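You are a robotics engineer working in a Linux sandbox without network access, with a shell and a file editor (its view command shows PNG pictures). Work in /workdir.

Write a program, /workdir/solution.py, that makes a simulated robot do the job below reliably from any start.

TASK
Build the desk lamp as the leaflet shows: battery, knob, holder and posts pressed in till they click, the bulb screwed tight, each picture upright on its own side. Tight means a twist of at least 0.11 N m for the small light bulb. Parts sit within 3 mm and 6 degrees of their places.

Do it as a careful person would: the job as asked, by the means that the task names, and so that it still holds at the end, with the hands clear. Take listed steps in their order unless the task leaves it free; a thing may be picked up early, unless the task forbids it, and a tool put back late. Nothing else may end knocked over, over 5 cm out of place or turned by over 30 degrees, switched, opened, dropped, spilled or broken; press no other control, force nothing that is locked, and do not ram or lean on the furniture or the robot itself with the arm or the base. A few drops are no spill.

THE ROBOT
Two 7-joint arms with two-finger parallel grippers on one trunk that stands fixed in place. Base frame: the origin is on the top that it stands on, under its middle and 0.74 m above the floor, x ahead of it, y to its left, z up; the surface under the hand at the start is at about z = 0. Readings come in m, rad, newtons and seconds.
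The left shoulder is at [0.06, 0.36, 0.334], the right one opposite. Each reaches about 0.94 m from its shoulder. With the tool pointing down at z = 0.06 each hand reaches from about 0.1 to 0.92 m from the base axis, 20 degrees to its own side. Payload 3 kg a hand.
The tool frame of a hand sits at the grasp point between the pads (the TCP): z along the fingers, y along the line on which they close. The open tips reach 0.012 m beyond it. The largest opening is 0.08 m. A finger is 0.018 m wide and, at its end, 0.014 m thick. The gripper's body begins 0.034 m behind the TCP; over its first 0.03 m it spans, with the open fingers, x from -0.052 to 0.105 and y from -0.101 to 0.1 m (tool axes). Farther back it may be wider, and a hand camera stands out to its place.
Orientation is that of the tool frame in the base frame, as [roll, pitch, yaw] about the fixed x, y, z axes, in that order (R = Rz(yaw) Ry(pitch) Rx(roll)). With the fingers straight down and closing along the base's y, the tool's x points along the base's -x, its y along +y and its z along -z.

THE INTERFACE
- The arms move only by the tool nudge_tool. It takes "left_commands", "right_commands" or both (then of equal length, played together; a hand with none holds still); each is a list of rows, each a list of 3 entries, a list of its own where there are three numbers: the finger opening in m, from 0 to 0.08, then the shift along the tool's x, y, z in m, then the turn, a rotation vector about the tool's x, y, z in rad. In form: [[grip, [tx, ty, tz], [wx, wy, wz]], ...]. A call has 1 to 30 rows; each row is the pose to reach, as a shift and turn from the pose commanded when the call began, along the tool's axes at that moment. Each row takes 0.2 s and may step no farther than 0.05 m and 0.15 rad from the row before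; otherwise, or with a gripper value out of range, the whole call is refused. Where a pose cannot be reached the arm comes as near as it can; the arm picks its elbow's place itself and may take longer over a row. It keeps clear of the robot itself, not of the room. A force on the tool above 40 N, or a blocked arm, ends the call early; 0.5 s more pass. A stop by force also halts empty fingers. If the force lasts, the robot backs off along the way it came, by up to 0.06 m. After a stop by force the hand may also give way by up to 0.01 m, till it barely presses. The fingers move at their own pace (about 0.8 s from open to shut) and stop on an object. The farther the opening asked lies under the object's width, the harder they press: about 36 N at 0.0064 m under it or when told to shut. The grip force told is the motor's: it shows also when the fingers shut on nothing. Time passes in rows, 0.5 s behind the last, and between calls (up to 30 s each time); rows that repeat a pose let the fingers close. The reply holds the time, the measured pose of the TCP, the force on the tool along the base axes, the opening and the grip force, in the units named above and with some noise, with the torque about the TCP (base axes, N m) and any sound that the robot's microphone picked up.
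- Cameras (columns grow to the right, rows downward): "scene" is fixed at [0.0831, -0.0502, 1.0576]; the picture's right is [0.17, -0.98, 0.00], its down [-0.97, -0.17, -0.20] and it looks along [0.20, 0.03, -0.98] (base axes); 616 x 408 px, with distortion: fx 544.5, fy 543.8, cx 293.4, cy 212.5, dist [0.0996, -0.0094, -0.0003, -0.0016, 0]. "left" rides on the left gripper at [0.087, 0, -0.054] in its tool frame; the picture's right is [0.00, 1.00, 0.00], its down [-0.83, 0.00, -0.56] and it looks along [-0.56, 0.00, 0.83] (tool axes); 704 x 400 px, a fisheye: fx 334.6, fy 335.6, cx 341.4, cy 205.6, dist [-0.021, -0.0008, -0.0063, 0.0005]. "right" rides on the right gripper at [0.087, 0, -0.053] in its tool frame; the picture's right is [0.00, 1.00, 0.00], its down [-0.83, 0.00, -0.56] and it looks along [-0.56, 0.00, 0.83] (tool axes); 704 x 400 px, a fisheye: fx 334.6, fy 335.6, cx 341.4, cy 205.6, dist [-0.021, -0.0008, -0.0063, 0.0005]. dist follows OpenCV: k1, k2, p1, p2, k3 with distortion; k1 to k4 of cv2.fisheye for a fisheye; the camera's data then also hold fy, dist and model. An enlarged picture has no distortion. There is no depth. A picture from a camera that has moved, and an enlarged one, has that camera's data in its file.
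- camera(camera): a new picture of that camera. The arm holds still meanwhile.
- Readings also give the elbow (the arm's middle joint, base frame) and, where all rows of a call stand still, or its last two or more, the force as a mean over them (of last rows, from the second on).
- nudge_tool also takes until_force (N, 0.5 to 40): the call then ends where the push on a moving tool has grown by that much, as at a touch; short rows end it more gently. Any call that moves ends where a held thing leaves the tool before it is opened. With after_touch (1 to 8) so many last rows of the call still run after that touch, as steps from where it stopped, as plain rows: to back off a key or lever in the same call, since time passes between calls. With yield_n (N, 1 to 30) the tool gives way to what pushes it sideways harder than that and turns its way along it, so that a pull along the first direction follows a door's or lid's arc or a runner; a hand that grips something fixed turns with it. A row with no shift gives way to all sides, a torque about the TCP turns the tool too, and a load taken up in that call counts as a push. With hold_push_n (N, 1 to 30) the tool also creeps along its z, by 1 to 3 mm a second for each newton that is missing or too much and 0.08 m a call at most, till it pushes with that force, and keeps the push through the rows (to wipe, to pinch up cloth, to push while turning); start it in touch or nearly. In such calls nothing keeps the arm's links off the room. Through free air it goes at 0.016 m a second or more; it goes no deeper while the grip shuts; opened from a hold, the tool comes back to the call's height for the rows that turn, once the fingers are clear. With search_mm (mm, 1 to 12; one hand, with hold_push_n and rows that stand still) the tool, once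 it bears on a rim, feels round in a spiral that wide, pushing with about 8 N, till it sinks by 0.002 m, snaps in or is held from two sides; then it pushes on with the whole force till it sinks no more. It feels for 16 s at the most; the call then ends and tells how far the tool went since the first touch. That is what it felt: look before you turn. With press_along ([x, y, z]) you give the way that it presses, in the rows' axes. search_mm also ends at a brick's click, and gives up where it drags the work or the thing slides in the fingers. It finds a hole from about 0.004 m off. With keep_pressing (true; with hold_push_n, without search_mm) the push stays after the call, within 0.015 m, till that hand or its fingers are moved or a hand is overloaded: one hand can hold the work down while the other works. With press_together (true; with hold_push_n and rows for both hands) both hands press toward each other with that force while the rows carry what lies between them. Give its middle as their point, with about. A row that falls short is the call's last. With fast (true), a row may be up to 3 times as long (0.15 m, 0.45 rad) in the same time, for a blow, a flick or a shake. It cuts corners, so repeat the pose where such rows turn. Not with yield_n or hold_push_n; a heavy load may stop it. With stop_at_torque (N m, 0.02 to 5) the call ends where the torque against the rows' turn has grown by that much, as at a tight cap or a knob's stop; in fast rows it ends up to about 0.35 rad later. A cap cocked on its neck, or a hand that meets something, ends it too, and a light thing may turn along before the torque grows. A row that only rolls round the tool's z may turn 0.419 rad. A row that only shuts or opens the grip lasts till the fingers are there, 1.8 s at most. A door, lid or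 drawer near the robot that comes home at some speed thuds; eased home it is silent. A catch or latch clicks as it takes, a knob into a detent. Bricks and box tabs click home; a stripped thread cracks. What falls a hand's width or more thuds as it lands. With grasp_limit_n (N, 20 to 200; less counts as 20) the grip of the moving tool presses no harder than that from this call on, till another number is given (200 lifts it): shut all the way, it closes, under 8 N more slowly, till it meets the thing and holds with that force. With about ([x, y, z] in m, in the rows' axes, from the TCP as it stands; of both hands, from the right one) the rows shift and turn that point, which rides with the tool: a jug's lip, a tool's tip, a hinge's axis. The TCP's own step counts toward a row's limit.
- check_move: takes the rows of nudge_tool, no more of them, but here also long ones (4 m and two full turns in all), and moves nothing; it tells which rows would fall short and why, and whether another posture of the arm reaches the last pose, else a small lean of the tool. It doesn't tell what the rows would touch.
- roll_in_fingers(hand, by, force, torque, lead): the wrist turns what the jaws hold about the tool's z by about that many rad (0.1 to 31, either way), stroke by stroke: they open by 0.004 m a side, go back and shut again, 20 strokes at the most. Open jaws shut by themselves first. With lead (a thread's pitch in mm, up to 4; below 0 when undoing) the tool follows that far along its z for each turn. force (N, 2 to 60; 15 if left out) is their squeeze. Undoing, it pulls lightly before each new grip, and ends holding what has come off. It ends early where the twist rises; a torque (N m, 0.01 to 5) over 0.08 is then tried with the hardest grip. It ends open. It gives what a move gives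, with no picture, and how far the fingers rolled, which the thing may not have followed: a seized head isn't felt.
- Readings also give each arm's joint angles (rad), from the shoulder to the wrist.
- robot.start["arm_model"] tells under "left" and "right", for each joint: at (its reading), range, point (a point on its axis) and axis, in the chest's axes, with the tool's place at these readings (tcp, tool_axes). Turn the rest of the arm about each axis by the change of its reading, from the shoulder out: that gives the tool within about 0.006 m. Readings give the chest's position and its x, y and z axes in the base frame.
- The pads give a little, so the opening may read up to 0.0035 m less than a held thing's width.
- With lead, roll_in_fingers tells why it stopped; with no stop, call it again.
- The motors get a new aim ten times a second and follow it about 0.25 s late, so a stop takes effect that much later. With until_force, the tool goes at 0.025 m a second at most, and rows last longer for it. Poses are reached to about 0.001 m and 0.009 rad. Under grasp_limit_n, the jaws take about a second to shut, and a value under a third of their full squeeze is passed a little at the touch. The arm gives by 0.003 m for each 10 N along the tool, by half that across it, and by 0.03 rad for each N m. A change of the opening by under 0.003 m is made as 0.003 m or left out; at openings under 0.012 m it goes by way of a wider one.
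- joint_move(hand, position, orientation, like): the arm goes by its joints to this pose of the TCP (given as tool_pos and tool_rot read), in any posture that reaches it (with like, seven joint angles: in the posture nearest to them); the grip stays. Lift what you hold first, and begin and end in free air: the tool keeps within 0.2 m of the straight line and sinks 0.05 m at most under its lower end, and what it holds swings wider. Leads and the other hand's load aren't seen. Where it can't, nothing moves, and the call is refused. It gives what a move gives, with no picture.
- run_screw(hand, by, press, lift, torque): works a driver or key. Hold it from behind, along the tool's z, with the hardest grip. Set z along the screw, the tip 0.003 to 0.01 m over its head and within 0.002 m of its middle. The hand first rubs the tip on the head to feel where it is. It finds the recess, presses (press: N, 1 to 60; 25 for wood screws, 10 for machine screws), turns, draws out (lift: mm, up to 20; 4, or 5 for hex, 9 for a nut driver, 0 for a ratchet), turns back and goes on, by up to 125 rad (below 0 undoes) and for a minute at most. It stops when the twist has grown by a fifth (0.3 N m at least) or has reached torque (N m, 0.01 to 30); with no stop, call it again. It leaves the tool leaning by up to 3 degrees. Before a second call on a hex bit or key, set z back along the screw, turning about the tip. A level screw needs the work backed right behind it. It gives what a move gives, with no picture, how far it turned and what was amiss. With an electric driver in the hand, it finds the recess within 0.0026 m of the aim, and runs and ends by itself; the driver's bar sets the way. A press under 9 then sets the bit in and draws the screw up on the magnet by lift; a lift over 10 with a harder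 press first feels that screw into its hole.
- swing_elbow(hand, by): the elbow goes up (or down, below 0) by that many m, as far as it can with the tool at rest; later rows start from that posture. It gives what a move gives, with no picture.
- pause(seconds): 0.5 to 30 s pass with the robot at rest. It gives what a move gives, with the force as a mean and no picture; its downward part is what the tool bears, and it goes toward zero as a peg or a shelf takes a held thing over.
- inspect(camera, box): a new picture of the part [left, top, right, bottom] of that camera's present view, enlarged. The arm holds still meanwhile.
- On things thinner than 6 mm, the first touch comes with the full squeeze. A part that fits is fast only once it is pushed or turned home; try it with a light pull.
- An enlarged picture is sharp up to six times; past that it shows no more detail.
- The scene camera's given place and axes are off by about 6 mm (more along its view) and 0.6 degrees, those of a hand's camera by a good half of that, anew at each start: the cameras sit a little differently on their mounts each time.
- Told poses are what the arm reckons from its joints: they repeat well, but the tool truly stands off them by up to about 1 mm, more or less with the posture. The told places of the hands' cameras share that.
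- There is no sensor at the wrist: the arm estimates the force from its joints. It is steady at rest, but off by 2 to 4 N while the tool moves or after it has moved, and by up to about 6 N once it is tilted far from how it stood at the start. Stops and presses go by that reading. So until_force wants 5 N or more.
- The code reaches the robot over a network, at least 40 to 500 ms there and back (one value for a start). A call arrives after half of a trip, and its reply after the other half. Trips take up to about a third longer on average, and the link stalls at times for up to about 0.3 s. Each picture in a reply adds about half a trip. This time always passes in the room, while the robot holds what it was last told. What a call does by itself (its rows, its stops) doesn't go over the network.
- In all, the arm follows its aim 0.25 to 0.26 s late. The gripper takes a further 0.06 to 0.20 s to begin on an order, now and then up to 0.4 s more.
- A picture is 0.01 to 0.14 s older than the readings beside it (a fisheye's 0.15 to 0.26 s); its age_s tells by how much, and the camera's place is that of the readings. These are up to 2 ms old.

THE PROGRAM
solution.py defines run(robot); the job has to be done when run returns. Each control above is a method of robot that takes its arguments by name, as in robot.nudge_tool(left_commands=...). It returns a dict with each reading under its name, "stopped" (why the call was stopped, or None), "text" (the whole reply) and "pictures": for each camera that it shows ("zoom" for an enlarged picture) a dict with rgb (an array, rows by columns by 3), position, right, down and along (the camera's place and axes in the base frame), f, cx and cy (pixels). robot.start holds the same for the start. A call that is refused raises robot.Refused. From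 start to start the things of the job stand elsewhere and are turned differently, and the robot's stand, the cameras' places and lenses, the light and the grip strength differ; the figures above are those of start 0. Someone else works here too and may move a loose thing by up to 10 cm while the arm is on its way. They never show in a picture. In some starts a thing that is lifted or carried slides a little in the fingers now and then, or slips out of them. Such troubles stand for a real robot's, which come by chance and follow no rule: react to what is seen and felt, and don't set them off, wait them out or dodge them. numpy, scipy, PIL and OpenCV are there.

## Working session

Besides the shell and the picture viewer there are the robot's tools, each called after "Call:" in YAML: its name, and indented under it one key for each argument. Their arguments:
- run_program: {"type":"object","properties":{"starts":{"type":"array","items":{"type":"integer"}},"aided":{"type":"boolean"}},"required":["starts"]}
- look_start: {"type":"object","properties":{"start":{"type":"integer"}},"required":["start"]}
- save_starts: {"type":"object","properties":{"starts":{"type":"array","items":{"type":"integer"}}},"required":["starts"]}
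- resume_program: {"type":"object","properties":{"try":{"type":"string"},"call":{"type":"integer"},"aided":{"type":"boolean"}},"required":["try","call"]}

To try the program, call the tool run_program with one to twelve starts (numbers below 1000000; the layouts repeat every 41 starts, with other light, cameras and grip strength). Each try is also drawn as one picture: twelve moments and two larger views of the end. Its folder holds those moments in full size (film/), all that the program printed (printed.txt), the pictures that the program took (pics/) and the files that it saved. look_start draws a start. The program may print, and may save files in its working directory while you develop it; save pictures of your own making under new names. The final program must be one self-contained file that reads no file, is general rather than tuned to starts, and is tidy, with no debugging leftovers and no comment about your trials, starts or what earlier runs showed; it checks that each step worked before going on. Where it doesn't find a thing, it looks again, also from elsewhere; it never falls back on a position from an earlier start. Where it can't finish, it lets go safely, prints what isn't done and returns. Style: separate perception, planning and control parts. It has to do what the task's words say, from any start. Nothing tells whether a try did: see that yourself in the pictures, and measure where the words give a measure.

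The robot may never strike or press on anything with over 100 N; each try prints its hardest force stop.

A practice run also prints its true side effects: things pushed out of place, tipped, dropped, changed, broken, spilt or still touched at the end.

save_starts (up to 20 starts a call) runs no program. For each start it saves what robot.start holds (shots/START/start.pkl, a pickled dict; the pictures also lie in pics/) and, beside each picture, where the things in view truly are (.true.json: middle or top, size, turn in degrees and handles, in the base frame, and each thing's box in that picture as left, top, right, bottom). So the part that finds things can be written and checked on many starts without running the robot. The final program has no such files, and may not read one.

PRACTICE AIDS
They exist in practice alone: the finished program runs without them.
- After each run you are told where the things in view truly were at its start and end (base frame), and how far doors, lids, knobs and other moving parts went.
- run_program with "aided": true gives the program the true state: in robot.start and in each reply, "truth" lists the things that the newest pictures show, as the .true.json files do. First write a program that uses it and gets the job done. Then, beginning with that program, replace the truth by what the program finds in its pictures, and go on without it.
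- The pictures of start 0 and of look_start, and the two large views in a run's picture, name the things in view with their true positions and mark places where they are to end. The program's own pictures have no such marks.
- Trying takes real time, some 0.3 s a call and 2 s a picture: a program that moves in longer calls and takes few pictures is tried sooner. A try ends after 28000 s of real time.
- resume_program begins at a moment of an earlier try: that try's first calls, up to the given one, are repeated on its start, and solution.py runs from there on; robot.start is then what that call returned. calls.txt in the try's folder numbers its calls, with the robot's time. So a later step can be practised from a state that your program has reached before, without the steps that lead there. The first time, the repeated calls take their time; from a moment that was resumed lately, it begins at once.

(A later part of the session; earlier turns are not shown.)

```bash
cd /workdir/dev; cat p5_plan.py p6_moves.py
```

```text
# ======================================================================================
# Planning: the robot's body, the room it has, postures and routes
# ======================================================================================

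def spheres(first, last, radius, count):
    """A row of spheres (x, y, z, radius) from one point to another, given in mm."""
    return np.c_[np.linspace(first, last, count), np.full(count, radius)] * MM


def finger_spheres(opening):
    one = np.vstack([spheres((x, y, 7), (x, y, -6), 5, 3) for x in (-4.2, 4.2) for y in (5, 9)]
                    + [spheres((x, 15, -14), (x, 21, -33), 7, 4) for x in (-4, 4)])
    one[:, 1] += opening / 2
    return np.vstack([one, one * (1, -1, 1, 1)])


PALM_SPHERES = np.vstack(
    [spheres((x, -91, -47), (x, 91, -47), 14, 15) for x in (-7, 7)]
    + [spheres((0, -83, z), (0, 83, z), 24, 9) for z in (-62, -84)]
    + [spheres((-41, y, -60), (-41, y, -79), 14, 3) for y in (-6, 6)]
    + [spheres((88, y, -55), (95, y, -62), 21, 2) for y in (-3, 3)]
    + [spheres((30, 0, -94), (72, 0, -71), 10, 5), spheres((0, -76, -122), (0, 76, -122), 30, 7),
       spheres((0, 0, -135), (0, 0, -240), 50, 5)])


def hand_spheres(opening):
    return np.vstack([finger_spheres(opening), PALM_SPHERES])


def thing_spheres(thing):
    """Spheres that fill a thing's bulk."""
    parts = []
    for corners in thing.shape.bulk:
        low, high = corners.min(0), corners.max(0)
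        radius = (high - low).min() / 2
        grid = [np.linspace(a + radius, b - radius, 1 + math.ceil((b - a - 2 * radius) / max(radius, 0.012) - 1e-6))
                for a, b in zip(low, high)]
        centres = apply(thing.pose, np.stack(np.meshgrid(*grid), -1).reshape(-1, 3))
        parts.append(np.c_[centres, np.full(len(centres), 1.2 * radius)])
    return np.vstack(parts)


def carry(poses, balls):
    """Spheres given in a frame, for each of that frame's poses: n x spheres x 4."""
    centres = balls[:, :3] @ poses[:, :3, :3].transpose(0, 2, 1) + poses[:, None, :3, 3]
    return np.concatenate([centres, np.broadcast_to(balls[:, 3:], centres.shape[:2] + (1,))], 2)


def room_to_boxes(balls, boxes, enough=0.05):
    """For each set of spheres the least distance to the boxes (pose, corners), up to `enough`."""
    flat = balls.reshape(-1, 4)
    low, high = flat[:, :3] - flat[:, 3:] - enough, flat[:, :3] + flat[:, 3:] + enough
    room = np.full(len(flat), enough)
    for pose, corners in boxes:
        placed = apply(pose, corners)
        near = np.flatnonzero(low[:, 2] < placed[:, 2].max())
        near = near[((low[near] < placed.max(0)) & (high[near] > placed.min(0))).all(1)]
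        local = apply(inv(pose), flat[near, :3])
        beyond = np.maximum(corners.min(0) - local, local - corners.max(0))
        distance = np.linalg.norm(np.maximum(beyond, 0), axis=1) + np.minimum(beyond.max(1), 0)
        room[near] = np.minimum(room[near], distance - flat[near, 3])
    return room.reshape(balls.shape[:2]).min(1)


def room_between(a, b):
    """For each pair of sets of spheres (or one set against many) the least distance."""
    square = ((a[..., :3] ** 2).sum(-1)[..., None] + (b[..., :3] ** 2).sum(-1)[..., None, :]
              - 2 * a[..., :3] @ np.swapaxes(b[..., :3], -1, -2))
    return (np.sqrt(np.maximum(square, 0)) - a[..., 3:] - b[..., None, :, 3]).min((-1, -2))


class Chain:
    """Kinematics and bulk of one arm, from the model that the robot tells."""

    ELBOW_ROLLS = (0.0, 0.5, -0.5, 1.0, -1.0)
    JOINT_MARGIN = 0.07

    def __init__(self, start, hand):
        model = start["arm_model"][hand]
        chest = np.array(start["chest position"])
        self.at = np.array(model["at"])
        self.low, self.high = np.array(model["range"]).T
        self.points = np.array(model["point"]) + chest
        self.axes = unit(np.array(model["axis"]))
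        self.tool = shift(*(np.array(model["tcp"]) + chest))
        self.tool[:3, :3] = Rotation.from_matrix(np.array(model["tool_axes"]).T).as_matrix()
        self.cross = np.cross(np.eye(3), self.axes[:, None, :])
        self.shoulder = self.points[0]
        self.link_of, self.balls = self._link_spheres()

    def _link_spheres(self):
        point, axis = self.points, self.axes
        inward = -np.sign(self.shoulder[1]) * axis[5]
        upper = unit(point[2] - point[1])
        fore = axis[4] * np.sign(axis[4] @ (point[4] - point[3]))
        knee = point[4] - fore * (fore @ (point[4] - point[3]))
        rows = [(0, point[1] - 0.065 * axis[1], point[1] + 0.065 * axis[1], 0.07, 3),
                (1, point[1] + 0.08 * upper, point[2] - 0.05 * upper, 0.072, 3),
                (2, point[3] - 0.055 * axis[3], point[3] + 0.055 * axis[3], 0.074, 3),
                (3, knee + 0.04 * fore, knee + 0.19 * fore, 0.074, 3),
                (4, point[4] - 0.17 * fore + 0.045 * inward, point[4] + 0.085 * inward, 0.06, 4),
                (4, point[4] - 0.005 * inward, point[4] + 0.03 * inward, 0.066, 2)]
        return (np.concatenate([np.full(count, link) for link, _, _, _, count in rows]),
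                np.vstack([np.c_[np.linspace(a, b, count), np.full(count, r)] for _, a, b, r, count in rows]))

    def links(self, q):
        """How each of the seven links is displaced at the postures q (n x 7): n x 7 x 4 x 4."""
        angle = (np.atleast_2d(q) - self.at)[..., None, None]
        rot = np.eye(3) + np.sin(angle) * self.cross + (1 - np.cos(angle)) * (self.cross @ self.cross)
        out = np.zeros(angle.shape[:2] + (4, 4))
        out[..., :3, :3] = rot
        out[..., :3, 3] = self.points - (rot @ self.points[..., None])[..., 0]
        out[..., 3, 3] = 1
        for j in range(1, 7):
            out[:, j] = out[:, j - 1] @ out[:, j]
        return out

    def tool_at(self, q):
        return self.links(q)[:, 6] @ self.tool

    def spheres_at(self, q):
        links = self.links(q)[:, self.link_of]
        centres = (links[..., :3, :3] @ self.balls[:, :3, None])[..., 0] + links[..., :3, 3]
        return np.concatenate([centres, np.broadcast_to(self.balls[:, 3:], centres.shape[:2] + (1,))], 2)

    def solve(self, goals, seeds):
        """Postures for the tool poses, from the seeds and with their third joints kept; and which are valid."""
        q = np.array(np.broadcast_to(seeds, (len(goals), 7)))
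        low, high = self.low + self.JOINT_MARGIN, self.high - self.JOINT_MARGIN
        todo = np.arange(len(q))
        for _ in range(25):
            links = self.links(q[todo])
            tool = links[:, 6] @ self.tool
            rot = Rotation.from_matrix(goals[todo, :3, :3] @ tool[:, :3, :3].transpose(0, 2, 1)).as_rotvec()
            miss = np.c_[goals[todo, :3, 3] - tool[:, :3, 3], 0.3 * rot]
            axes = (links[..., :3, :3] @ self.axes[..., None])[..., 0]
            points = (links[..., :3, :3] @ self.points[..., None])[..., 0] + links[..., :3, 3]
            jac = np.concatenate([np.cross(axes, tool[:, None, :3, 3] - points), 0.3 * axes], 2)
            jac[:, 2] = 0
            step = (jac @ np.linalg.solve(jac.transpose(0, 2, 1) @ jac + 1e-4 * np.eye(6), miss[..., None]))[..., 0]
            q[todo] += step * np.minimum(1, 0.5 / (np.abs(step).max(1, keepdims=True) + 1e-9))
            q[:, :6] = np.clip(q[:, :6], low[:6], high[:6])
            todo = todo[np.linalg.norm(miss, axis=1) > 3e-4]
            if not len(todo):
                break
        valid = np.ones(len(q), bool)
        valid[todo] = False
        return q, valid

    def follow(self, paths, roll):
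        """Postures along short tool paths (n x k x 4 x 4) with the given third joint; and which are valid."""
        away = paths[:, 0, :3, 3] - 0.2 * paths[:, 0, :3, 2] - self.shoulder
        q = np.tile([0.0, -0.1, roll, 2.3, 0.0, 0.95, 0.0], (len(paths), 1))
        q[:, 0] = self.axes[0, 2] * np.arctan2(away[:, 1], away[:, 0]) - 0.8 * roll
        twist = self.tool_at(q)[:, :3, :3].transpose(0, 2, 1) @ paths[:, 0, :3, :3]
        q[:, 6] = (self.axes[6] @ self.tool[:3, 2]) * np.arctan2(twist[:, 1, 0] - twist[:, 0, 1],
                                                                 twist[:, 0, 0] + twist[:, 1, 1])
        postures, valid = np.zeros(paths.shape[:2] + (7,)), np.ones(len(paths), bool)
        middle = (self.low[6] + self.high[6]) / 2
        for k in range(paths.shape[1]):
            if valid.any():
                q[valid], valid[valid] = self.solve(paths[valid, k], q[valid])
            if k == 0:
                q[:, 6] = middle + (q[:, 6] - middle + math.pi) % (2 * math.pi) - math.pi
            postures[:, k] = q
        valid &= (np.abs(postures[..., 6] - middle) < self.high[6] - middle - 2 * self.JOINT_MARGIN).all(1)
        return postures, valid & (np.abs(np.diff(postures, axis=1)).max((1, 2), initial=0) < 0.9)

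    def roll_to(self, q, angle):
        """The turn about the tool's z that brings the wrist to an angle from the middle of its range."""
        return angle - (self.axes[6] @ self.tool[:3, 2]) * (q[6] - (self.low[6] + self.high[6]) / 2)

    def strain(self, q):
        """How awkward postures are: near the joints' ends, or with the elbow or wrist rolled."""
        to_end = np.minimum(q - self.low, self.high - q)
        return np.maximum(0, 1 - to_end / 0.4).sum(-1) + 0.5 * np.abs(q[..., 2]) + 0.15 * np.abs(q[..., 4])


class World:
    """Where things are believed to be, by name, and the bounds of the work top.

    `carriers` tells, for a part that sits in the stand, the rack or the base, which of them it moves with;
    `astray` names the things that have to be looked for again."""

    def __init__(self, shoulders):
        self.things, self.carriers, self.astray = {}, {}, set()
        self.right_wall, self.back_wall = -0.52, 0.75
        self.mounts = [box(100, 100, (0, 90)), box((-100, 84), 62, (88, 125)), box((-100, 28), 50, (0, 900)),
                       box((-250, 60), 260, (780, 1000))]
        self.mounts += [b + (x / MM, y / MM, 0) for x, y, _ in shoulders
                        for b in (box((-160, 72), 190, (0, 25)), box((-150, 66), 150, (0, 150)), box(120, 120, (0, 300)))]

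    def put(self, name, thing, carrier=None):
        self.things[name], self.carriers[name] = thing, carrier

    def take(self, name):
        self.things.pop(name, None)
        self.carriers.pop(name, None)

    def riders(self, name):
        return [rider for rider, carrier in self.carriers.items() if carrier == name]

    def move(self, name, pose):
        motion = pose @ inv(self.things[name].pose)
        for each in (name, *self.riders(name)):
            self.things[each] = Thing(self.things[each].shape, motion @ self.things[each].pose)

    def whole(self, name):
        """A thing with all that rides on it."""
        return joined(*[self.things[each] for each in (name, *self.riders(name))])

    def others(self, *names):
        return [thing for name, thing in self.things.items() if name not in names]

    def walls(self):
        return [(np.eye(4), box(4, (self.right_wall - 1, self.right_wall), 4)),
                (np.eye(4), box((self.back_wall, self.back_wall + 1), 4, 4))]

    def boxes(self, skip=()):
        return (self.walls() + [(np.eye(4), b * MM) for b in self.mounts]
                + [(thing.pose, b) for thing in self.others(*skip) for b in thing.shape.bulk])


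@dataclass
class Route:
    """Straight up by `rise`, by the joints through the postures `stops`, then straight down by `fall`."""
    rise: float
    stops: list
    fall: float


class Planner:
    """Judges tool poses and postures for one arm against the world and the other arm."""

    TABLE_GAP, CRUISING = 0.5 * MM, 0.185

    def __init__(self, world, chains):
        self.world, self.chains = world, chains
        self.homes = {hand: chain.follow((shift(0.33, 0.95 * chain.shoulder[1], 0.47) @ FINGERS_DOWN)[None, None], 0.0)[0][0, 0]
                      for hand, chain in chains.items()}

    def headroom(self, poses, balls):
        """How much lower than the tool poses a hand could go over the table."""
        placed = carry(poses, balls)
        return (placed[..., 2] - 1.15 * placed[..., 3]).min(1) - self.TABLE_GAP

    def hand_room(self, poses, balls, skip=()):
        """The room round a hand at tool poses; below zero where it meets a thing or the table."""
        height = self.headroom(poses, balls)
        return np.where(height < 0, height, room_to_boxes(carry(poses, balls), self.world.boxes(skip)))

    def body(self, hand, q, balls):
        chain = self.chains[hand]
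        return np.concatenate([chain.spheres_at(q), carry(chain.tool_at(q), balls)], 1)

    def arm_room(self, hand, q, other):
        """The room round an arm's links and wrist; `other` is the other arm's spheres, or None."""
        chain = self.chains[hand]
        body = self.body(hand, q, PALM_SPHERES[::2])
        links = body[:, :len(chain.balls)]
        room = np.minimum(room_to_boxes(links[:, chain.link_of >= 2], self.world.boxes()),
                          room_to_boxes(links, self.world.walls()))
        room = np.minimum(room, (links[..., 2] - links[..., 3]).min(1))
        room = np.minimum(room, room_between(body[:, len(chain.balls) - 2:], links[:, chain.link_of <= 1]))
        return room if other is None else np.minimum(room, room_between(body, other) - 0.01)

    def postures(self, hand, paths, other=None):
        """The best postures along each short tool path, and their cost (infinite where there are none)."""
        chain = self.chains[hand]
        best, cost = np.zeros(paths.shape[:2] + (7,)), np.full(len(paths), np.inf)
        for roll in chain.ELBOW_ROLLS:
            todo = np.flatnonzero(cost > 0.5 * abs(roll) + 0.3)
            if not len(todo):
                break
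            q, valid = chain.follow(paths[todo], roll)
            todo, q = todo[valid], q[valid]
            if len(todo):
                room = self.arm_room(hand, q.reshape(-1, 7), other).reshape(q.shape[:2]).min(1)
                price = np.where(room > 0.004, chain.strain(q).max(1) + np.maximum(0, 1 - room / 0.03), np.inf)
                better = price < cost[todo]
                best[todo[better]], cost[todo[better]] = q[better], price[better]
        return best, cost

    def route(self, hand, start, goal, balls, other):
        """A free way between two postures that passes high over the table, or None."""
        chain = self.chains[hand]

        def height(q):
            placed = carry(chain.tool_at(q), balls)
            return (placed[..., 2] - placed[..., 3]).min(1)

        def room(q):
            placed = carry(chain.tool_at(q), balls)
            around = np.minimum(room_to_boxes(placed, self.world.boxes()), room_between(placed, other))
            return np.minimum(around, self.arm_room(hand, q, other) + 0.015)

        def column(q, up_to):
            """How far the tool can rise straight from a posture toward a height, and its posture there."""
            rises = np.arange(0, max(up_to - height(q)[0], 0) + 0.02, 0.02)
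< truncated lines 302-426 >
    return min(options, key=lambda option: option.cost, default=None)


def camera_pose(target, distance, azimuth, slant):
    """A camera that faces the target along the azimuth, slanted from straight down."""
    return shift(*target) @ turn(z=azimuth) @ turn(y=-slant) @ shift(z=distance) @ FINGERS_DOWN @ turn(z=math.pi / 2)


class Tactics:
    """Chooses grasps, seats, places to hand a part over or to lay it down, and places to look from."""

    STAND_OFF, HOVER, STROKE = 0.06, 0.035, 1.9
    LENS = np.array([0.087, 0.0, -0.054])

    def __init__(self, planner):
        self.planner, self.world = planner, planner.world
        self.parked = {hand: planner.body(hand, planner.homes[hand], hand_spheres(0.08))[0] for hand in HANDS}
        self.tried = []

    def dislike(self, hand, tool):
        """The cost of reaching over to the other arm's side, and of doing again what has failed before."""
        across = -np.sign(self.planner.chains[hand].shoulder[1]) * tool[1, 3]
        repeats = sum(failed.hand == hand and np.abs(failed.tool - tool).max() < 0.05 for failed in self.tried)
        return 10 * max(0.0, across - 0.08) + 1.5 * repeats

    def feasible(self, reaches, skip=(), alone=True):
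        """Those of the reaches that are free, with their postures and costs filled in."""
        out = []
        for reach in reaches:
            reach.cost = math.inf
        for hand, width in sorted({(reach.hand, reach.grasp.width) for reach in reaches}):
            group = [reach for reach in reaches if (reach.hand, reach.grasp.width) == (hand, width)]
            balls = np.vstack([hand_spheres(group[0].grasp.opening), finger_spheres(width)])
            paths = np.array([np.linspace(reach.before, reach.tool, 5) for reach in group])
            room = self.planner.hand_room(paths.reshape(-1, 4, 4), balls, skip).reshape(-1, 5).min(1)
            free = np.flatnonzero(room > 0.5 * MM)
            postures, costs = self.planner.postures(hand, paths[free, ::2], self.parked[OTHER[hand]] if alone else None)
            for k, posture, cost in zip(free, postures, costs):
                group[k].posture = posture[0]
                group[k].cost = cost + 1.5 * max(0.0, 1 - room[k] / 0.012) + self.dislike(hand, group[k].tool)
            out += [reach for reach in group if math.isfinite(reach.cost)]
        return sorted(out, key=lambda reach: reach.cost)

    def hidden_share(self, reach, shape, skip):
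        """How much of the shape at the reach's pose is hidden from the camera at the reach's start."""
        eye, points = apply(reach.before, self.LENS), apply(reach.pose, (shape.corners + shape.middle) / 2)
        hidden = np.zeros(len(points), bool)
        for thing in self.world.others(*skip):
            if np.linalg.norm(thing.middle - eye) < thing.shape.radius + 0.25:
                hidden |= thing.shape.hides(apply(inv(thing.pose), eye), apply(inv(thing.pose), points))
        return hidden.mean()

    def lift_needed(self, tool, grasp):
        """By how much the open fingers at a tool pose have to be raised to clear the table."""
        return max(0.0, 0.3 * MM - self.planner.headroom(tool[None], finger_spheres(grasp.opening))[0])

    def picks(self, part, pose):
        """The ways to take hold of a part that rests at a pose, its fingers drawn back where the table is near."""
        reaches = []
        for grasp in part.grasps:
            tool = pose @ grasp.pose
            if tool[2, 2] > -0.8 or abs(tool[2, 1]) > 0.3:
                continue
            back = self.lift_needed(tool, grasp) / -tool[2, 2]
            if back < 0.007:
                grasp = replace(grasp, pose=grasp.pose @ shift(z=-back))
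                reaches += [Reach(hand, grasp, pose, pose @ grasp.pose @ shift(z=-self.STAND_OFF)) for hand in HANDS]
        reaches = self.feasible(reaches, [part.name])
        for reach in reaches:
            reach.cost += 2.5 * lean_of(reach.tool @ FINGERS_DOWN) + reach.grasp.handicap
            reach.cost += 2 * self.hidden_share(reach, part.shape, [part.name])
        return sorted(reaches, key=lambda reach: reach.cost)

    def seatings(self, part, hand, grasps):
        """The ways in which a hand could seat the part by one of the grasps, or set it in to be pressed home."""
        upright = [grasp for grasp in grasps if lean_of(grasp.pose @ FINGERS_DOWN) < 0.6]
        poses = [self.world.things["base"].pose @ seat for seat in part.seats]
        reaches = self.feasible([Reach(hand, grasp, pose, shift(z=part.entry + self.HOVER) @ pose @ grasp.pose, short)
                                 for grasp in upright for pose in poses
                                 for short in ((0.0, part.entry - 0.003) if part.fit == "click" else (0.0,))], [part.name])
        for reach in reaches:
            reach.cost += (4 if part.fit == "screw" else 1) * lean_of(reach.tool @ FINGERS_DOWN) + 3 * (reach.short > 0)
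        return sorted(reaches, key=lambda reach: reach.cost)

    def backdrop(self, reach, end):
        """The tool pose nearest to a reach's start at which the camera sees a point of the load against bare table."""
        eye = apply(reach.before, self.LENS)
        rays = apply(reach.before, end + box(0.04, 0.008, 0)) - eye
        behind = np.linspace(eye + rays, eye + rays * eye[2] / -rays[:, 2:], 12).reshape(-1, 3)
        steps = np.arange(-0.18, 0.19, 0.03)
        shifts = np.array([shift(x, y) for x in steps for y in steps])
        bare = room_to_boxes(carry(shifts, np.c_[behind, np.full(len(behind), 0.012)]), self.world.boxes()) > 0
        raised = reach.before @ inv(reach.grasp.pose)
        options = self.feasible([Reach(reach.hand, reach.grasp, by @ raised, reach.before) for by in shifts[bare]])
        best = min(options, key=lambda option: option.cost + 30 * gap(option.tool, reach.before)[0], default=None)
        return best.tool if best else reach.before

    def stroke(self, hand, joints, axis, opening):
        """A free arc through which a hand can turn about its own axis.

        Returns the angle at which it begins, counted from the tool pose `axis`, and its length."""
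        middle = self.planner.chains[hand].roll_to(joints, 0.0)
        angles = np.arange(np.clip(middle - 1.6, -3.0, 0), max(middle + 1.4, 0.01), 0.05)
        room = self.planner.hand_room(axis @ np.array([turn(z=a) for a in angles]), hand_spheres(opening))
        blocked = angles[room < min(0.004, room[np.argmin(np.abs(angles))])]
        first, last = max(blocked[blocked < 0] + 0.05, default=angles[0]), min(blocked[blocked > 0] - 0.05, default=angles[-1])
        length = float(np.clip(last - first, 0.1, self.STROKE))
        return max(first, min(middle - length / 2, last - length)), length

    def clearance(self, one, other):
        """The least room between two hands on one part, as each of them comes to its grasp, shuts, opens and leaves."""
        shut, swept = [], []
        for grasp in (one, other):
            path = np.array([grasp.pose @ shift(z=-back) for back in np.linspace(0, self.STAND_OFF, 6)])
            shut.append(carry(path[:1], hand_spheres(grasp.width))[0])
            swept.append(np.vstack([*carry(path, finger_spheres(grasp.opening)), *carry(path[-1:], finger_spheres(grasp.gape))]))
        return min(room_between(shut[0], np.vstack([shut[1], swept[1]])), room_between(shut[1], swept[0]))

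    def partners(self, held, grasps):
        """Those grasps that the other hand can come to while the part is held by `held`, with the room at its palm."""
        giver = carry(held.pose[None], hand_spheres(held.opening))[0]
        rooms = [(grasp, room_between(carry(grasp.pose[None], PALM_SPHERES), giver)[0]) for grasp in grasps]
        return [(grasp, room) for grasp, room in rooms if room > 0.005 and self.clearance(held, grasp) > 3 * MM]

    def final_grasps(self, part):
        """For each hand, the part's grasps by which it could seat it."""
        return {hand: list({id(r.grasp): r.grasp for r in self.seatings(part, hand, part.grasps)}.values()) for hand in HANDS}

    def pick(self, part, pose, finals):
        """The best way to pick a part up, going by what it takes from there to its seat."""
        best = Choice()
        for reach in self.picks(part, pose) if any(finals.values()) else []:
            if best.cost < reach.cost:
                break
            if seating := cheapest(self.seatings(part, reach.hand, [reach.grasp])):
                choice = Choice(reach, reach.cost + seating.cost, 0)
            elif partners := self.partners(reach.grasp, finals[OTHER[reach.hand]]):
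                choice = Choice(reach, reach.cost + 4 - 30 * min(max(room for _, room in partners), 0.025), 1)
            else:
                choice = Choice(reach, reach.cost + 8, 2) if self.world.carriers.get(part.name) is None else best
            best = cheapest([best, choice])
        return best

    def meeting(self, part, giver, held, finals):
        """Where two hands can pass a part: the giver's reach and the taker's, or None."""
        taker = OTHER[giver]
        places = [shift(x, y, z) @ turn(z=yaw) @ turn(y=tilt) for z in (0.17, 0.23, 0.3) for x in (0.3, 0.38, 0.46)
                  for y in (-0.06, 0.06) for yaw in (0, 0.5, -0.5) for tilt in (0, -0.4)]
        partners = self.partners(held, finals[taker])
        for grasp, _ in sorted(partners, key=lambda p: -min(p[1], 0.025) - 0.02 * abs(p[0].pose[:3, 1] @ held.pose[:3, 1]))[:3]:
            along = {giver: held.pose[:3, 2], taker: grasp.pose[:3, 2]}
            across = unit(along["right"] - along["left"])
            ahead = unit(np.cross(across, 1e-3 * held.pose[:3, 0] - along["right"] - along["left"]))
            frame = shift(*grasp.pose[:3, 3])
            frame[:3, :3] = np.c_[ahead, across, np.cross(ahead, across)]
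            pairs = [[Reach(hand, g, place @ inv(frame), place @ inv(frame) @ g.pose @ shift(z=-self.STAND_OFF))
                      for hand, g in ((giver, held), (taker, grasp))] for place in places]
            self.feasible([reach for pair in pairs for reach in pair], [part.name], alone=False)
            for give, take in sorted(pairs, key=lambda pair: pair[0].cost + pair[1].cost + 5 * pair[1].tool[2, 3]):
                if math.isfinite(give.cost + take.cost) and self._apart(give, take):
                    return give, take
        return None

    def _apart(self, *reaches):
        """Whether two arms keep their links off each other at the ends of their reaches."""
        bodies, links = [], []
        for reach in reaches:
            chain = self.planner.chains[reach.hand]
            q = chain.solve(reach.tool[None], reach.posture)[0]
            bodies.append(self.planner.body(reach.hand, q, PALM_SPHERES))
            links.append(chain.spheres_at(q))
        return min(room_between(links[0], bodies[1])[0], room_between(links[1], bodies[0])[0]) > 0.03

    def laying(self, part, hand, held, poses):
        """The ways to lay the held part down at one of the poses, or to let it go just over it."""
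        reaches = [Reach(hand, held, pose, shift(z=self.HOVER) @ pose @ held.pose, self.lift_needed(pose @ held.pose, held))
                   for pose in poses]
        return self.feasible([reach for reach in reaches if reach.short < 0.008], [part.name])

    def free_spots(self, part):
        """Places on the table with room for the part, the best first."""
        spots = np.array([(x, y, 0.012, 0.0) for x in np.arange(0.16, 0.58, 0.03) for y in np.arange(-0.3, 0.36, 0.03)])
        room = room_to_boxes(spots[:, None], self.world.boxes([part.name]), 0.2) - part.shape.radius
        merit = np.minimum(room, 0.06) - 0.1 * np.linalg.norm(spots[:, :2] - (0.36, 0.0), axis=1)
        return [spots[k, :2] for k in np.argsort(-merit) if room[k] > 0.008]

    def resting_place(self, part, hand, held, finals):
        """A free place on the table from which the held part can be taken further, or None."""
        rests = [stance for stance in STANCES.get(part.shape, []) if (stance @ held.pose)[2, 2] < -0.75]
        rests = [turn(z=k * math.pi / 4) @ stance for stance in rests[:1] for k in range(8)]
        for spot in self.free_spots(part)[:12]:
            poses = [shift(*(spot - apply(rest, part.shape.middle)[:2])) @ rest for rest in rests]
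            for reach in self.laying(part, hand, held, poses):
                if self.pick(part, reach.pose, finals).changes < 2:
                    return reach
        return None

    def shove(self, part):
        """A push of open fingers on a side of the base that makes room to fit the part.

        Returns the reach to the push's start and the shift of the base, or None."""
        world, lamp = self.world, ["base", *self.world.riders("base")]
        base, options = world.things["base"], []
        for distance, side in itertools.product((0.025, 0.05, 0.075, 0.1), range(4)):
            facing, (depth, breadth) = turn(z=side * math.pi / 2), np.roll(BASE.high[:2], side)
            way = (base.pose @ facing)[:3, 0]
            sweep = np.array([shift(*way * distance * share) for share in np.linspace(0.3, 1.1, 5)])
            if room_to_boxes(carry(sweep, thing_spheres(base)), world.boxes(lamp)).min() < 0.002:
                continue
            grasps = [Grasp(facing @ shift(-depth - 0.018, along, 0.018) @ turn(z=flip) @ FINGERS_DOWN, 0.08)
                      for along in np.linspace(-1, 1, 5) * (breadth - 0.055) for flip in (0, math.pi)]
            starts = self.feasible([Reach(hand, grasp, base.pose, shift(z=0.06) @ base.pose @ grasp.pose)
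                                    for hand in HANDS for grasp in grasps])
            pushes = [Reach(start.hand, start.grasp, shift(*way * (distance + 0.009)) @ base.pose, start.tool) for start in starts]
            if self.feasible(pushes, lamp):
                start, push = min(zip(starts, pushes), key=lambda pair: pair[0].cost + pair[1].cost)
                world.move("base", shift(*way * distance) @ base.pose)
                options.append((self.pick(part, world.things[part.name].pose, self.final_grasps(part)).cost
                                + 0.3 * push.cost + 10 * distance, start, way * distance))
                world.move("base", base.pose)
        cost, *best = min(options, key=lambda option: option[0], default=(math.inf,))
        return best if math.isfinite(cost) else None

    def vantages(self, hand, cameras, mount, balls, other=None):
        """Those camera poses that the hand can take up, as (cost, camera pose, posture)."""
        tools, other = np.array(cameras) @ inv(mount), self.parked[OTHER[hand]] if other is None else other
        free = np.flatnonzero((self.planner.hand_room(tools, balls) > 0.03) & (room_between(carry(tools, balls), other) > 0.05))
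        postures, costs = self.planner.postures(hand, tools[free, None], other)
        return [(cost, cameras[k], q[0]) for k, q, cost in zip(free, postures, costs) if math.isfinite(cost)]
```

```bash
cd /workdir/dev; cat p7_control.py p8_scout.py
```

```text
# ======================================================================================
# Control: moving the arms and taking pictures
# ======================================================================================

class Setback(Exception):
    """A step didn't work; it may be tried again."""


class Lost(Setback):
    """The named thing isn't where it was believed to be."""

    def __init__(self, name, how="isn't where it was"):
        super().__init__(f"the {name} {how}")
        self.name = name


class OutOfReach(Setback):
    """An arm couldn't follow its rows."""


class Link:
    """The connection to the robot, with its latest readings and the number of clicks heard so far."""

    def __init__(self, robot):
        self.robot, self.reading = robot, robot.start
        self.at_rest, self.clicks = True, 0

    def act(self, control, **arguments):
        try:
            reply = getattr(self.robot, control)(**arguments)
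        except self.robot.Refused as refusal:
            raise Setback(f"{control} was refused: {refusal}") from refusal
        self.reading = {**self.reading, **reply}
        self.at_rest = control in ("pause", "inspect")
        self.clicks += any(sound in str(reply.get("heard")) for sound in ("snap", "click"))
        return reply

    def rest(self):
        if not self.at_rest:
            self.act("pause", seconds=0.5)


class Arm:
    """One arm. `aim` is the tool pose from which the robot counts its rows.

    `part` is what it holds, and `load` that part's shape and pose in the tool frame."""

    WIDE, EMPTY = 0.08, 1.0 * MM

    def __init__(self, link, hand, chain):
        self.link, self.hand, self.chain = link, hand, chain
        self.aim, self.grip = self.pose, self.WIDE
        self.part, self.load, self.held_width = None, None, 0.0

    def read(self, name):
        return self.link.reading[f"{self.hand}_{name}"]

    @property
    def pose(self):
        pose = shift(*self.read("tool_pos"))
        pose[:3, :3] = Rotation.from_euler("xyz", self.read("tool_rot")).as_matrix()
        return pose

    @property
    def joints(self):
        return np.array(self.read("joint angles"))

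    @property
    def width(self):
        return self.read("grip_width")

    @property
    def held(self):
        """The load in the room's frame."""
        return Thing(self.load.shape, self.pose @ self.load.pose)

    @property
    def grasp(self):
        return Grasp(inv(self.load.pose), self.width)

    @property
    def bulk(self):
        balls = hand_spheres(self.width)
        return balls if self.load is None else np.vstack([balls, thing_spheres(self.load)])

    @property
    def fingers(self):
        return [Thing(FINGER, self.pose @ turn(z=side) @ shift(y=self.width / 2)) for side in (0, math.pi)]

    def hold(self, part, pose):
        self.part, self.load, self.held_width = part, Thing(part.shape, pose), self.width

    def forget_load(self):
        self.part = self.load = None

    def check_load(self):
        """Makes sure that what was held is still between the fingers."""
        if self.part and self.width < max(self.held_width - 0.003, self.EMPTY):
            self.link.act("pause", seconds=1.0)
            self.held_width, name = self.width, self.part.name
            if self.width < self.EMPTY:
                self.forget_load()
                raise Lost(name, "slipped out of the fingers")

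    def _moved(self, reply, goal, options=()):
        fell_short = "out of reach" in reply["text"]
        self.aim = self.pose if reply["stopped"] or fell_short or "hold_push_n" in options else goal
        self.check_load()
        if fell_short:
            raise OutOfReach(f"the {self.hand} arm fell short")
        if reply["stopped"] and not options:
            raise Setback(reply["stopped"])

    def play(self, poses, **options):
        """Runs the tool through the poses, one row each; tells whether it stopped short, as one of the options asks."""
        for first in range(0, len(poses), 30):
            batch = poses[first:first + 30]
            steps = [step_of(inv(self.aim) @ pose) for pose in batch]
            rows = [[self.grip, step[:3].tolist(), step[3:].tolist()] for step in steps]
            reply = self.link.act("nudge_tool", **{f"{self.hand}_commands": rows}, **options)
            self._moved(reply, batch[-1], options)
            if reply["stopped"]:
                return True
        return False

    def glide(self, goal, step=0.025, **options):
        """Takes the tool straight to a pose, by `step` a row."""
        move = step_of(inv(self.aim) @ goal)
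        count = max(1, math.ceil(np.linalg.norm(move[:3]) / step), math.ceil(np.linalg.norm(move[3:]) / 0.1))
        return self.play([self.aim @ step_pose(move * k / count) for k in range(1, count + 1)], **options)

    def rise(self, height, step=0.025):
        self.glide(shift(z=height) @ self.aim, step)

    def steer(self, goal, step=0.025, **options):
        """Glides from where the tool is measured to be, which takes out what it lags behind its aim."""
        self.link.rest()
        self.aim = self.pose
        return self.glide(goal, step, **options)

    def home_in(self, goal, tip):
        """Comes down onto a pose from just over it, again and again, till a point that rides with the tool stands true."""
        self.steer(shift(z=0.006) @ goal)
        for _ in range(4):
            self.play([shift(z=height) @ goal for height in (0.006, 0.006, 0.006, 0.003, 0.0)])
            self.link.rest()
            miss = (apply(self.pose, tip) - apply(goal, tip)) * (1, 1, 0)
            if np.linalg.norm(miss) < 0.35 * MM:
                return
            self.aim = shift(*0.7 * miss) @ self.aim

    def relax(self):
        """Takes off whatever push the tool is left with."""
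        self.link.rest()
        self.glide(self.pose)

        self.grip = float(np.clip(opening, 0, self.WIDE))
        self.play([self.aim])

    def let_go(self, opening, away):
        self.forget_load()
        self.set_grip(opening)
        self.glide(away)

    def roll(self, angle, twist, lead):
        """Turns what stands between the open fingers along a thread; returns how far, and whether the twist rose."""
        reply = self.link.act("roll_in_fingers", hand=self.hand, by=angle, torque=twist, lead=lead / MM)
        self.aim, self.grip = self.pose, self.width
        if reply["stopped"] and "twist" not in reply["stopped"]:
            raise Setback(reply["stopped"])
        return reply["fingers rolled"], bool(reply["stopped"])

    def swing(self, stops):
        """Goes by the joints through the postures, in legs short enough to stay on the planned way."""
        for stop in stops:
            start = self.joints
            legs = math.ceil(np.abs((stop - start) * (1, 1, 1, 1, 0.7, 0.7, 0.3)).max() / 0.9)
            for q in np.linspace(start, stop, legs + 1)[1:]:
                goal = self.chain.tool_at(q)[0]
                reply = self.link.act("joint_move", hand=self.hand, position=goal[:3, 3].tolist(), like=q.tolist(),
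                                      orientation=Rotation.from_matrix(goal[:3, :3]).as_euler("xyz").tolist())
                self._moved(reply, goal)


class Eye:
    """A hand's camera. `mount` is its pose in the tool frame, put right by calibration."""

    def __init__(self, link, arm):
        self.link, self.arm = link, arm
        self.lens = link.robot.start["pictures"][arm.hand]
        told = shift(*self.lens["position"])
        told[:3, :3] = Rotation.from_matrix(np.c_[self.lens["right"], self.lens["down"], self.lens["along"]]).as_matrix()
        self.mount, self.balance = inv(arm.pose) @ told, None

    def box_round(self, points, margin):
        """The part of the fisheye picture that shows the points (camera frame), with a margin in px."""
        lens, across = self.lens, np.linalg.norm(points[:, :2], axis=1, keepdims=True)
        angle = np.arctan2(across, points[:, 2:])
        bent = angle * (1 + sum(k * angle ** (2 * n + 2) for n, k in enumerate(lens["dist"])))
        pixels = points[:, :2] / np.maximum(across, 1e-9) * bent * (lens["f"], lens["fy"]) + (lens["cx"], lens["cy"])
        size = np.array(lens["rgb"].shape[1::-1])
        low = np.clip(pixels.min(0) - margin, size * (0.15, 0), size * (0.85, 1) - 60)
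        high = np.clip(pixels.max(0) + margin, low + 60, size * (0.85, 1))
        return [int(v) for v in (*low, *high)]

    def snap(self, points, other):
        """A view of the given points of the room, or a wide one; the other arm's hand may be in the way."""
        self.link.rest()
        pose = self.arm.pose @ self.mount
        seen = box(1.4, 1.4, (1, 1)) if points is None else apply(inv(pose), points)
        picture = self.link.act("inspect", camera=self.arm.hand, box=self.box_round(seen, 12))["pictures"]["zoom"]
        view = View(picture, pose, self.balance, [*self.arm.fingers, *other.fingers, Thing(PALM, other.pose)])
        self.balance = view.balance
        return view


class Crew:
    """Both arms with their cameras, and what they know of the room."""

    BUMP = 10.0

    def __init__(self, robot):
        self.link = Link(robot)
        chains = {hand: Chain(robot.start, hand) for hand in HANDS}
        self.arms = {hand: Arm(self.link, hand, chains[hand]) for hand in HANDS}
        self.eyes = {hand: Eye(self.link, self.arms[hand]) for hand in HANDS}
        self.world = World([chain.shoulder for chain in chains.values()])
        self.planner = Planner(self.world, chains)
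        self.tactics = Tactics(self.planner)

    def body(self, hand):
        return self.planner.body(hand, self.arms[hand].joints, self.arms[hand].bulk)[0]

    def travel(self, hand, posture, alone=True):
        """Takes an arm to a posture along a free route; with `alone`, the other arm is parked first."""
        arm, other = self.arms[hand], self.arms[OTHER[hand]]
        if alone:
            self.park(other.hand)
        if np.abs(arm.joints - posture).max() < 0.04:
            return
        route = self.planner.route(hand, arm.joints, posture, arm.bulk, self.body(other.hand))
        if route is None:
            raise Setback(f"the {hand} arm finds no free way")
        if route.rise:
            arm.rise(route.rise, 0.03)
        arm.swing(route.stops)
        if route.fall and arm.glide(shift(z=-route.fall) @ arm.aim, until_force=self.BUMP):
            arm.rise(0.04)
            raise Setback(f"the {hand} hand met something on its way down")

    def return_to(self, hand, tool, posture):
        """Takes the tool to a pose in free air: straight if it is near, else by way of a posture near that pose."""
        distance, angle = gap(self.arms[hand].pose, tool)
        if distance > 0.06 or angle > 0.1:
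            self.travel(hand, posture)
        self.arms[hand].steer(tool)

    def park(self, hand):
        self.travel(hand, self.planner.homes[hand], alone=False)

    def look(self, hand, points=None):
        view = self.eyes[hand].snap(points, self.arms[OTHER[hand]])
        for arm in self.arms.values():
            arm.check_load()
        return view

    def vantages(self, hand, cameras, alone=True):
        other = None if alone else self.body(OTHER[hand])
        return self.tactics.vantages(hand, cameras, self.eyes[hand].mount, self.arms[hand].bulk, other)


# ======================================================================================
# Control: looking round, and keeping track of things
# ======================================================================================

UNSURVEYED = Shape(Solid(box((100, 800), 1100, (0, 270))),
                   bulk=[box((100, 560), 1100, (0, 135)), box((560, 800), 1100, (0, 270))])
LOOSE = {"base": BASE, "stand": FULL_STAND, "rack": FULL_RACK, "roof": ROOF,
         "battery": BATTERY, "knob": KNOB, "holder": HOLDER, "bulb": BULB}
# Hand, the place that it looks at, and the azimuth and slant of its view.
SURVEYS = [
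    [("right", (0.33, -0.25), 0.0, 0.0), ("right", (0.43, -0.05), 0.0, 0.2),
     ("left", (0.43, 0.1), 0.0, 0.2), ("left", (0.33, 0.33), 0.0, 0.0)],
    [("left", (0.2, 0.1), -1.6, 0.3), ("right", (0.2, -0.1), 1.6, 0.3),
     ("right", (0.42, -0.3), -1.2, 0.4), ("left", (0.42, 0.3), 1.2, 0.4)]]


class Scout:
    """Takes the cameras to where they are needed and puts what they show into the world."""

    def __init__(self, crew):
        self.crew, self.world = crew, crew.world

    def wide_views(self, survey):
        """Views of the table from high up; a hand that holds something leaves its share to the other."""
        views = []
        for hand, (x, y), azimuth, slant in survey:
            hand = OTHER[hand] if self.crew.arms[hand].part else hand
            cameras = [camera_pose((x, y, 0), distance, azimuth + more, slant)
                       for distance in (0.55, 0.5) for more in (0, 0.4, -0.4)]
            for _, _, posture in self.crew.vantages(hand, cameras)[:1]:
                self.crew.travel(hand, posture)
                views.append(self.crew.look(hand))
        return views

    def search_table(self, shapes, needed):
        """Looks for the named shapes, from more sides if a needed one is missing; returns those found and the views."""
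        views, found = [], {}
        for survey in SURVEYS:
            views += self.wide_views(survey)
            found |= find_things(views, {n: s for n, s in shapes.items() if n not in found}, list(found.values()))
            if not (missing := [name for name in needed if name not in found]):
                return found, views
        raise Setback(f"not found: {', '.join(missing)}")

    def survey(self):
        """Calibrates the cameras on the lamp's base, then finds everything on the table."""
        self.world.put("unsurveyed", Thing(UNSURVEYED, np.eye(4)))
        for arm in self.crew.arms.values():
            arm.glide(shift(-0.05, 0, max(0.42 - arm.pose[2, 3], 0)) @ arm.aim, 0.045)
        base = self.search_table({"base": BASE}, ["base"])[0]["base"]
        for hand in HANDS:
            base = self.calibrate(hand, base)
        found, views = self.search_table(LOOSE, LOOSE)
        for name, thing in found.items():
            self.world.put(name, Thing(thing.shape.kind, thing.pose))
        for name, post in posts_in(found["stand"], views, POST_NAMES).items():
            self.world.put(name, post, "stand")
        self.world.right_wall = (right_edge(views) or self.world.right_wall) + 0.005
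        if leaflet := find_leaflet(views):
            self.world.put("leaflet", leaflet)
        self.read_rack(list(PANELS))
        self.world.take("unsurveyed")

    def resurvey(self):
        """Looks over the table again, for what has gone astray and for whatever else has been moved."""
        world = self.world
        needed = {world.carriers.get(name) or name for name in world.astray}
        shapes = {name: world.whole(name).shape for name in LOOSE if name in world.things and not world.carriers[name]}
        shapes |= {part.name: part.shape for part in STEPS if part.name in needed}
        found, views = self.search_table(shapes, needed)
        moved = [name for name, thing in found.items()
                 if name in needed or np.linalg.norm(thing.middle - world.whole(name).middle) > 0.008]
        for name in moved:
            world.move(name, found[name].pose) if name in world.things else world.put(name, found[name])
        if "stand" in moved:
            for name, post in posts_in(world.things["stand"], views, world.riders("stand")).items():
                world.put(name, post, "stand")
        if "rack" in moved and world.riders("rack"):
            self.read_rack(world.riders("rack"))
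        world.astray.clear()

    def calibrate(self, hand, base):
        """Views the base from several sides and corrects the camera's mount by it; returns the base as measured."""
        cameras = [camera_pose(base.middle, distance, azimuth, slant) for azimuth in np.arange(-3, 3.2, 0.4)
                   for distance, slant in ((0.3, 0.05), (0.3, 0.35), (0.33, 0.6))]
        vantages, views = self.crew.vantages(hand, cameras), []
        for count in (4, 3, 3):
            chosen = []
            for _ in range(min(count, len(vantages))):
                taken = [view.pose for view in views] + [camera for _, camera, _ in chosen]
                novelty = [min([gap(camera, c)[1] + 5 * gap(camera, c)[0] for c in taken], default=0) - 1.5 * cost
                           for cost, camera, _ in vantages]
                chosen.append(vantages.pop(int(np.argmax(novelty))))
            for _, _, posture in sorted(chosen, key=lambda vantage: vantage[2][6]):
                self.crew.travel(hand, posture)
                views.append(self.crew.look(hand, base.corners))
            if result := calibrate(views, base):
                self.crew.eyes[hand].mount = self.crew.eyes[hand].mount @ result[0]
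                return Thing(BASE, result[1])
        raise Setback(f"the {hand} camera can't be calibrated")

    def read_rack(self, names):
        """Looks at the panels' faces to tell which is which."""
        rack, views = self.world.things["rack"], []
        cameras = [camera_pose(rack.middle, 0.42, yaw_of(rack.pose) + side + more, slant)
                   for side in (-math.pi / 2, math.pi / 2) for more in (0, 0.35, -0.35) for slant in (0.5, 0.75)]
        options = [(cost + camera[2, 3] * 5, hand, posture) for hand in HANDS if not self.crew.arms[hand].part
                   for cost, camera, posture in self.crew.vantages(hand, cameras)]
        for _, hand, posture in sorted(options, key=lambda option: option[0])[:4]:
            self.crew.travel(hand, posture)
            views.append(self.crew.look(hand, rack.corners))
            rack = Thing(RACK, refine(views, rack, rack.pose, NEARLY, 0.005)[0])
            if panels := panels_in(rack, views, names):
                self.world.put("rack", rack)
                for name, thing in panels.items():
                    self.world.put(name, thing, "rack")
                return
        raise Setback("the panels can't be told apart")

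    def locate(self, hand, name):
        """Measures, from where the hand is, a thing that should be near its known pose."""
        world, arm = self.world, self.crew.arms[hand]
        name = "rack" if world.carriers[name] == "rack" else name
        if name in ("base", "rack"):
            world.move(name, flat_pose(*world.things[name].pose[:2, 3], yaw_of(world.things[name].pose)))
        with_it = POST_NAMES if name == "base" and set(POST_NAMES) <= set(world.riders(name)) else []
        thing = joined(*[world.things[each] for each in (name, *with_it)])
        blockers = world.others(name, *with_it) + ([arm.held] if arm.part else [])
        pose, match = settle(self.crew.look(hand, thing.corners), thing, NEARLY, 0.004, blockers)
        if match < 0.55 and thing.shape in STANCES and not world.carriers[name] and name != "rack":
            view = self.crew.look(hand, thing.middle + box(*[0.1 + thing.shape.radius] * 2, 0.02))
            find = spot(view, thing.shape, thing.middle, 0.06, blockers)
            if find.score > 0.5:
                closer = settle(self.crew.look(hand, find.thing.corners), find.thing, NEARLY, 0.003, blockers)
                pose, match = closer if closer[1] > match else (pose, match)
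        if match < 0.3:
            raise Lost(name)
        world.move(name, pose)

    def gauge(self, hand):
        """Measures how the hand's load sits in its fingers; tells whether it could be made out."""
        arm = self.crew.arms[hand]
        view = self.crew.look(hand, grown(arm.held, 0.004 + 0.2 * arm.load.shape.radius))
        pose, match = in_fingers(view, arm.held, arm.pose)
        if match > 0.3:
            arm.load.pose = inv(arm.pose) @ pose
        return match > 0.3

    def look_round(self, hand, thing, count):
        """Yields close views of a thing: from where the hand is, then from other sides."""
        yield self.crew.look(hand, grown(thing, 0.012))
        cameras = [camera_pose(thing.middle, 0.2 + thing.shape.radius, azimuth, slant)
                   for azimuth in np.arange(-3, 3.2, 0.4) for slant in (0.3, 0.6)]
        vantages = self.crew.vantages(hand, cameras)
        for _ in range(min(count - 1, len(vantages))):
            here = self.crew.arms[hand].pose @ self.crew.eyes[hand].mount
            novelty = [min(gap(camera, here)[1], 1.5) - cost for cost, camera, _ in vantages]
            self.crew.travel(hand, vantages.pop(int(np.argmax(novelty)))[2])
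            yield self.crew.look(hand, grown(thing, 0.012))

    def confirm(self, hand, name):
        """Makes sure that a part that was let go is in its seat; returns by how much its highest corner stands proud."""
        thing, others = self.world.things[name], self.world.others(name)
        for view in self.look_round(hand, thing, 3):
            pose, match = in_seat(view, thing, others)
            off = inv(thing.pose) @ pose
            if match > 0.35 and np.linalg.norm(off[:2, 3]) < 0.0025 and gap(thing.pose, pose)[1] < 0.1:
                return off[2, 3] + max(0.0, lean_of(off) - 0.02) * np.linalg.norm(thing.shape.high[:2])
        self.world.take(name)
        raise Lost(name, "doesn't stand at its seat")
```

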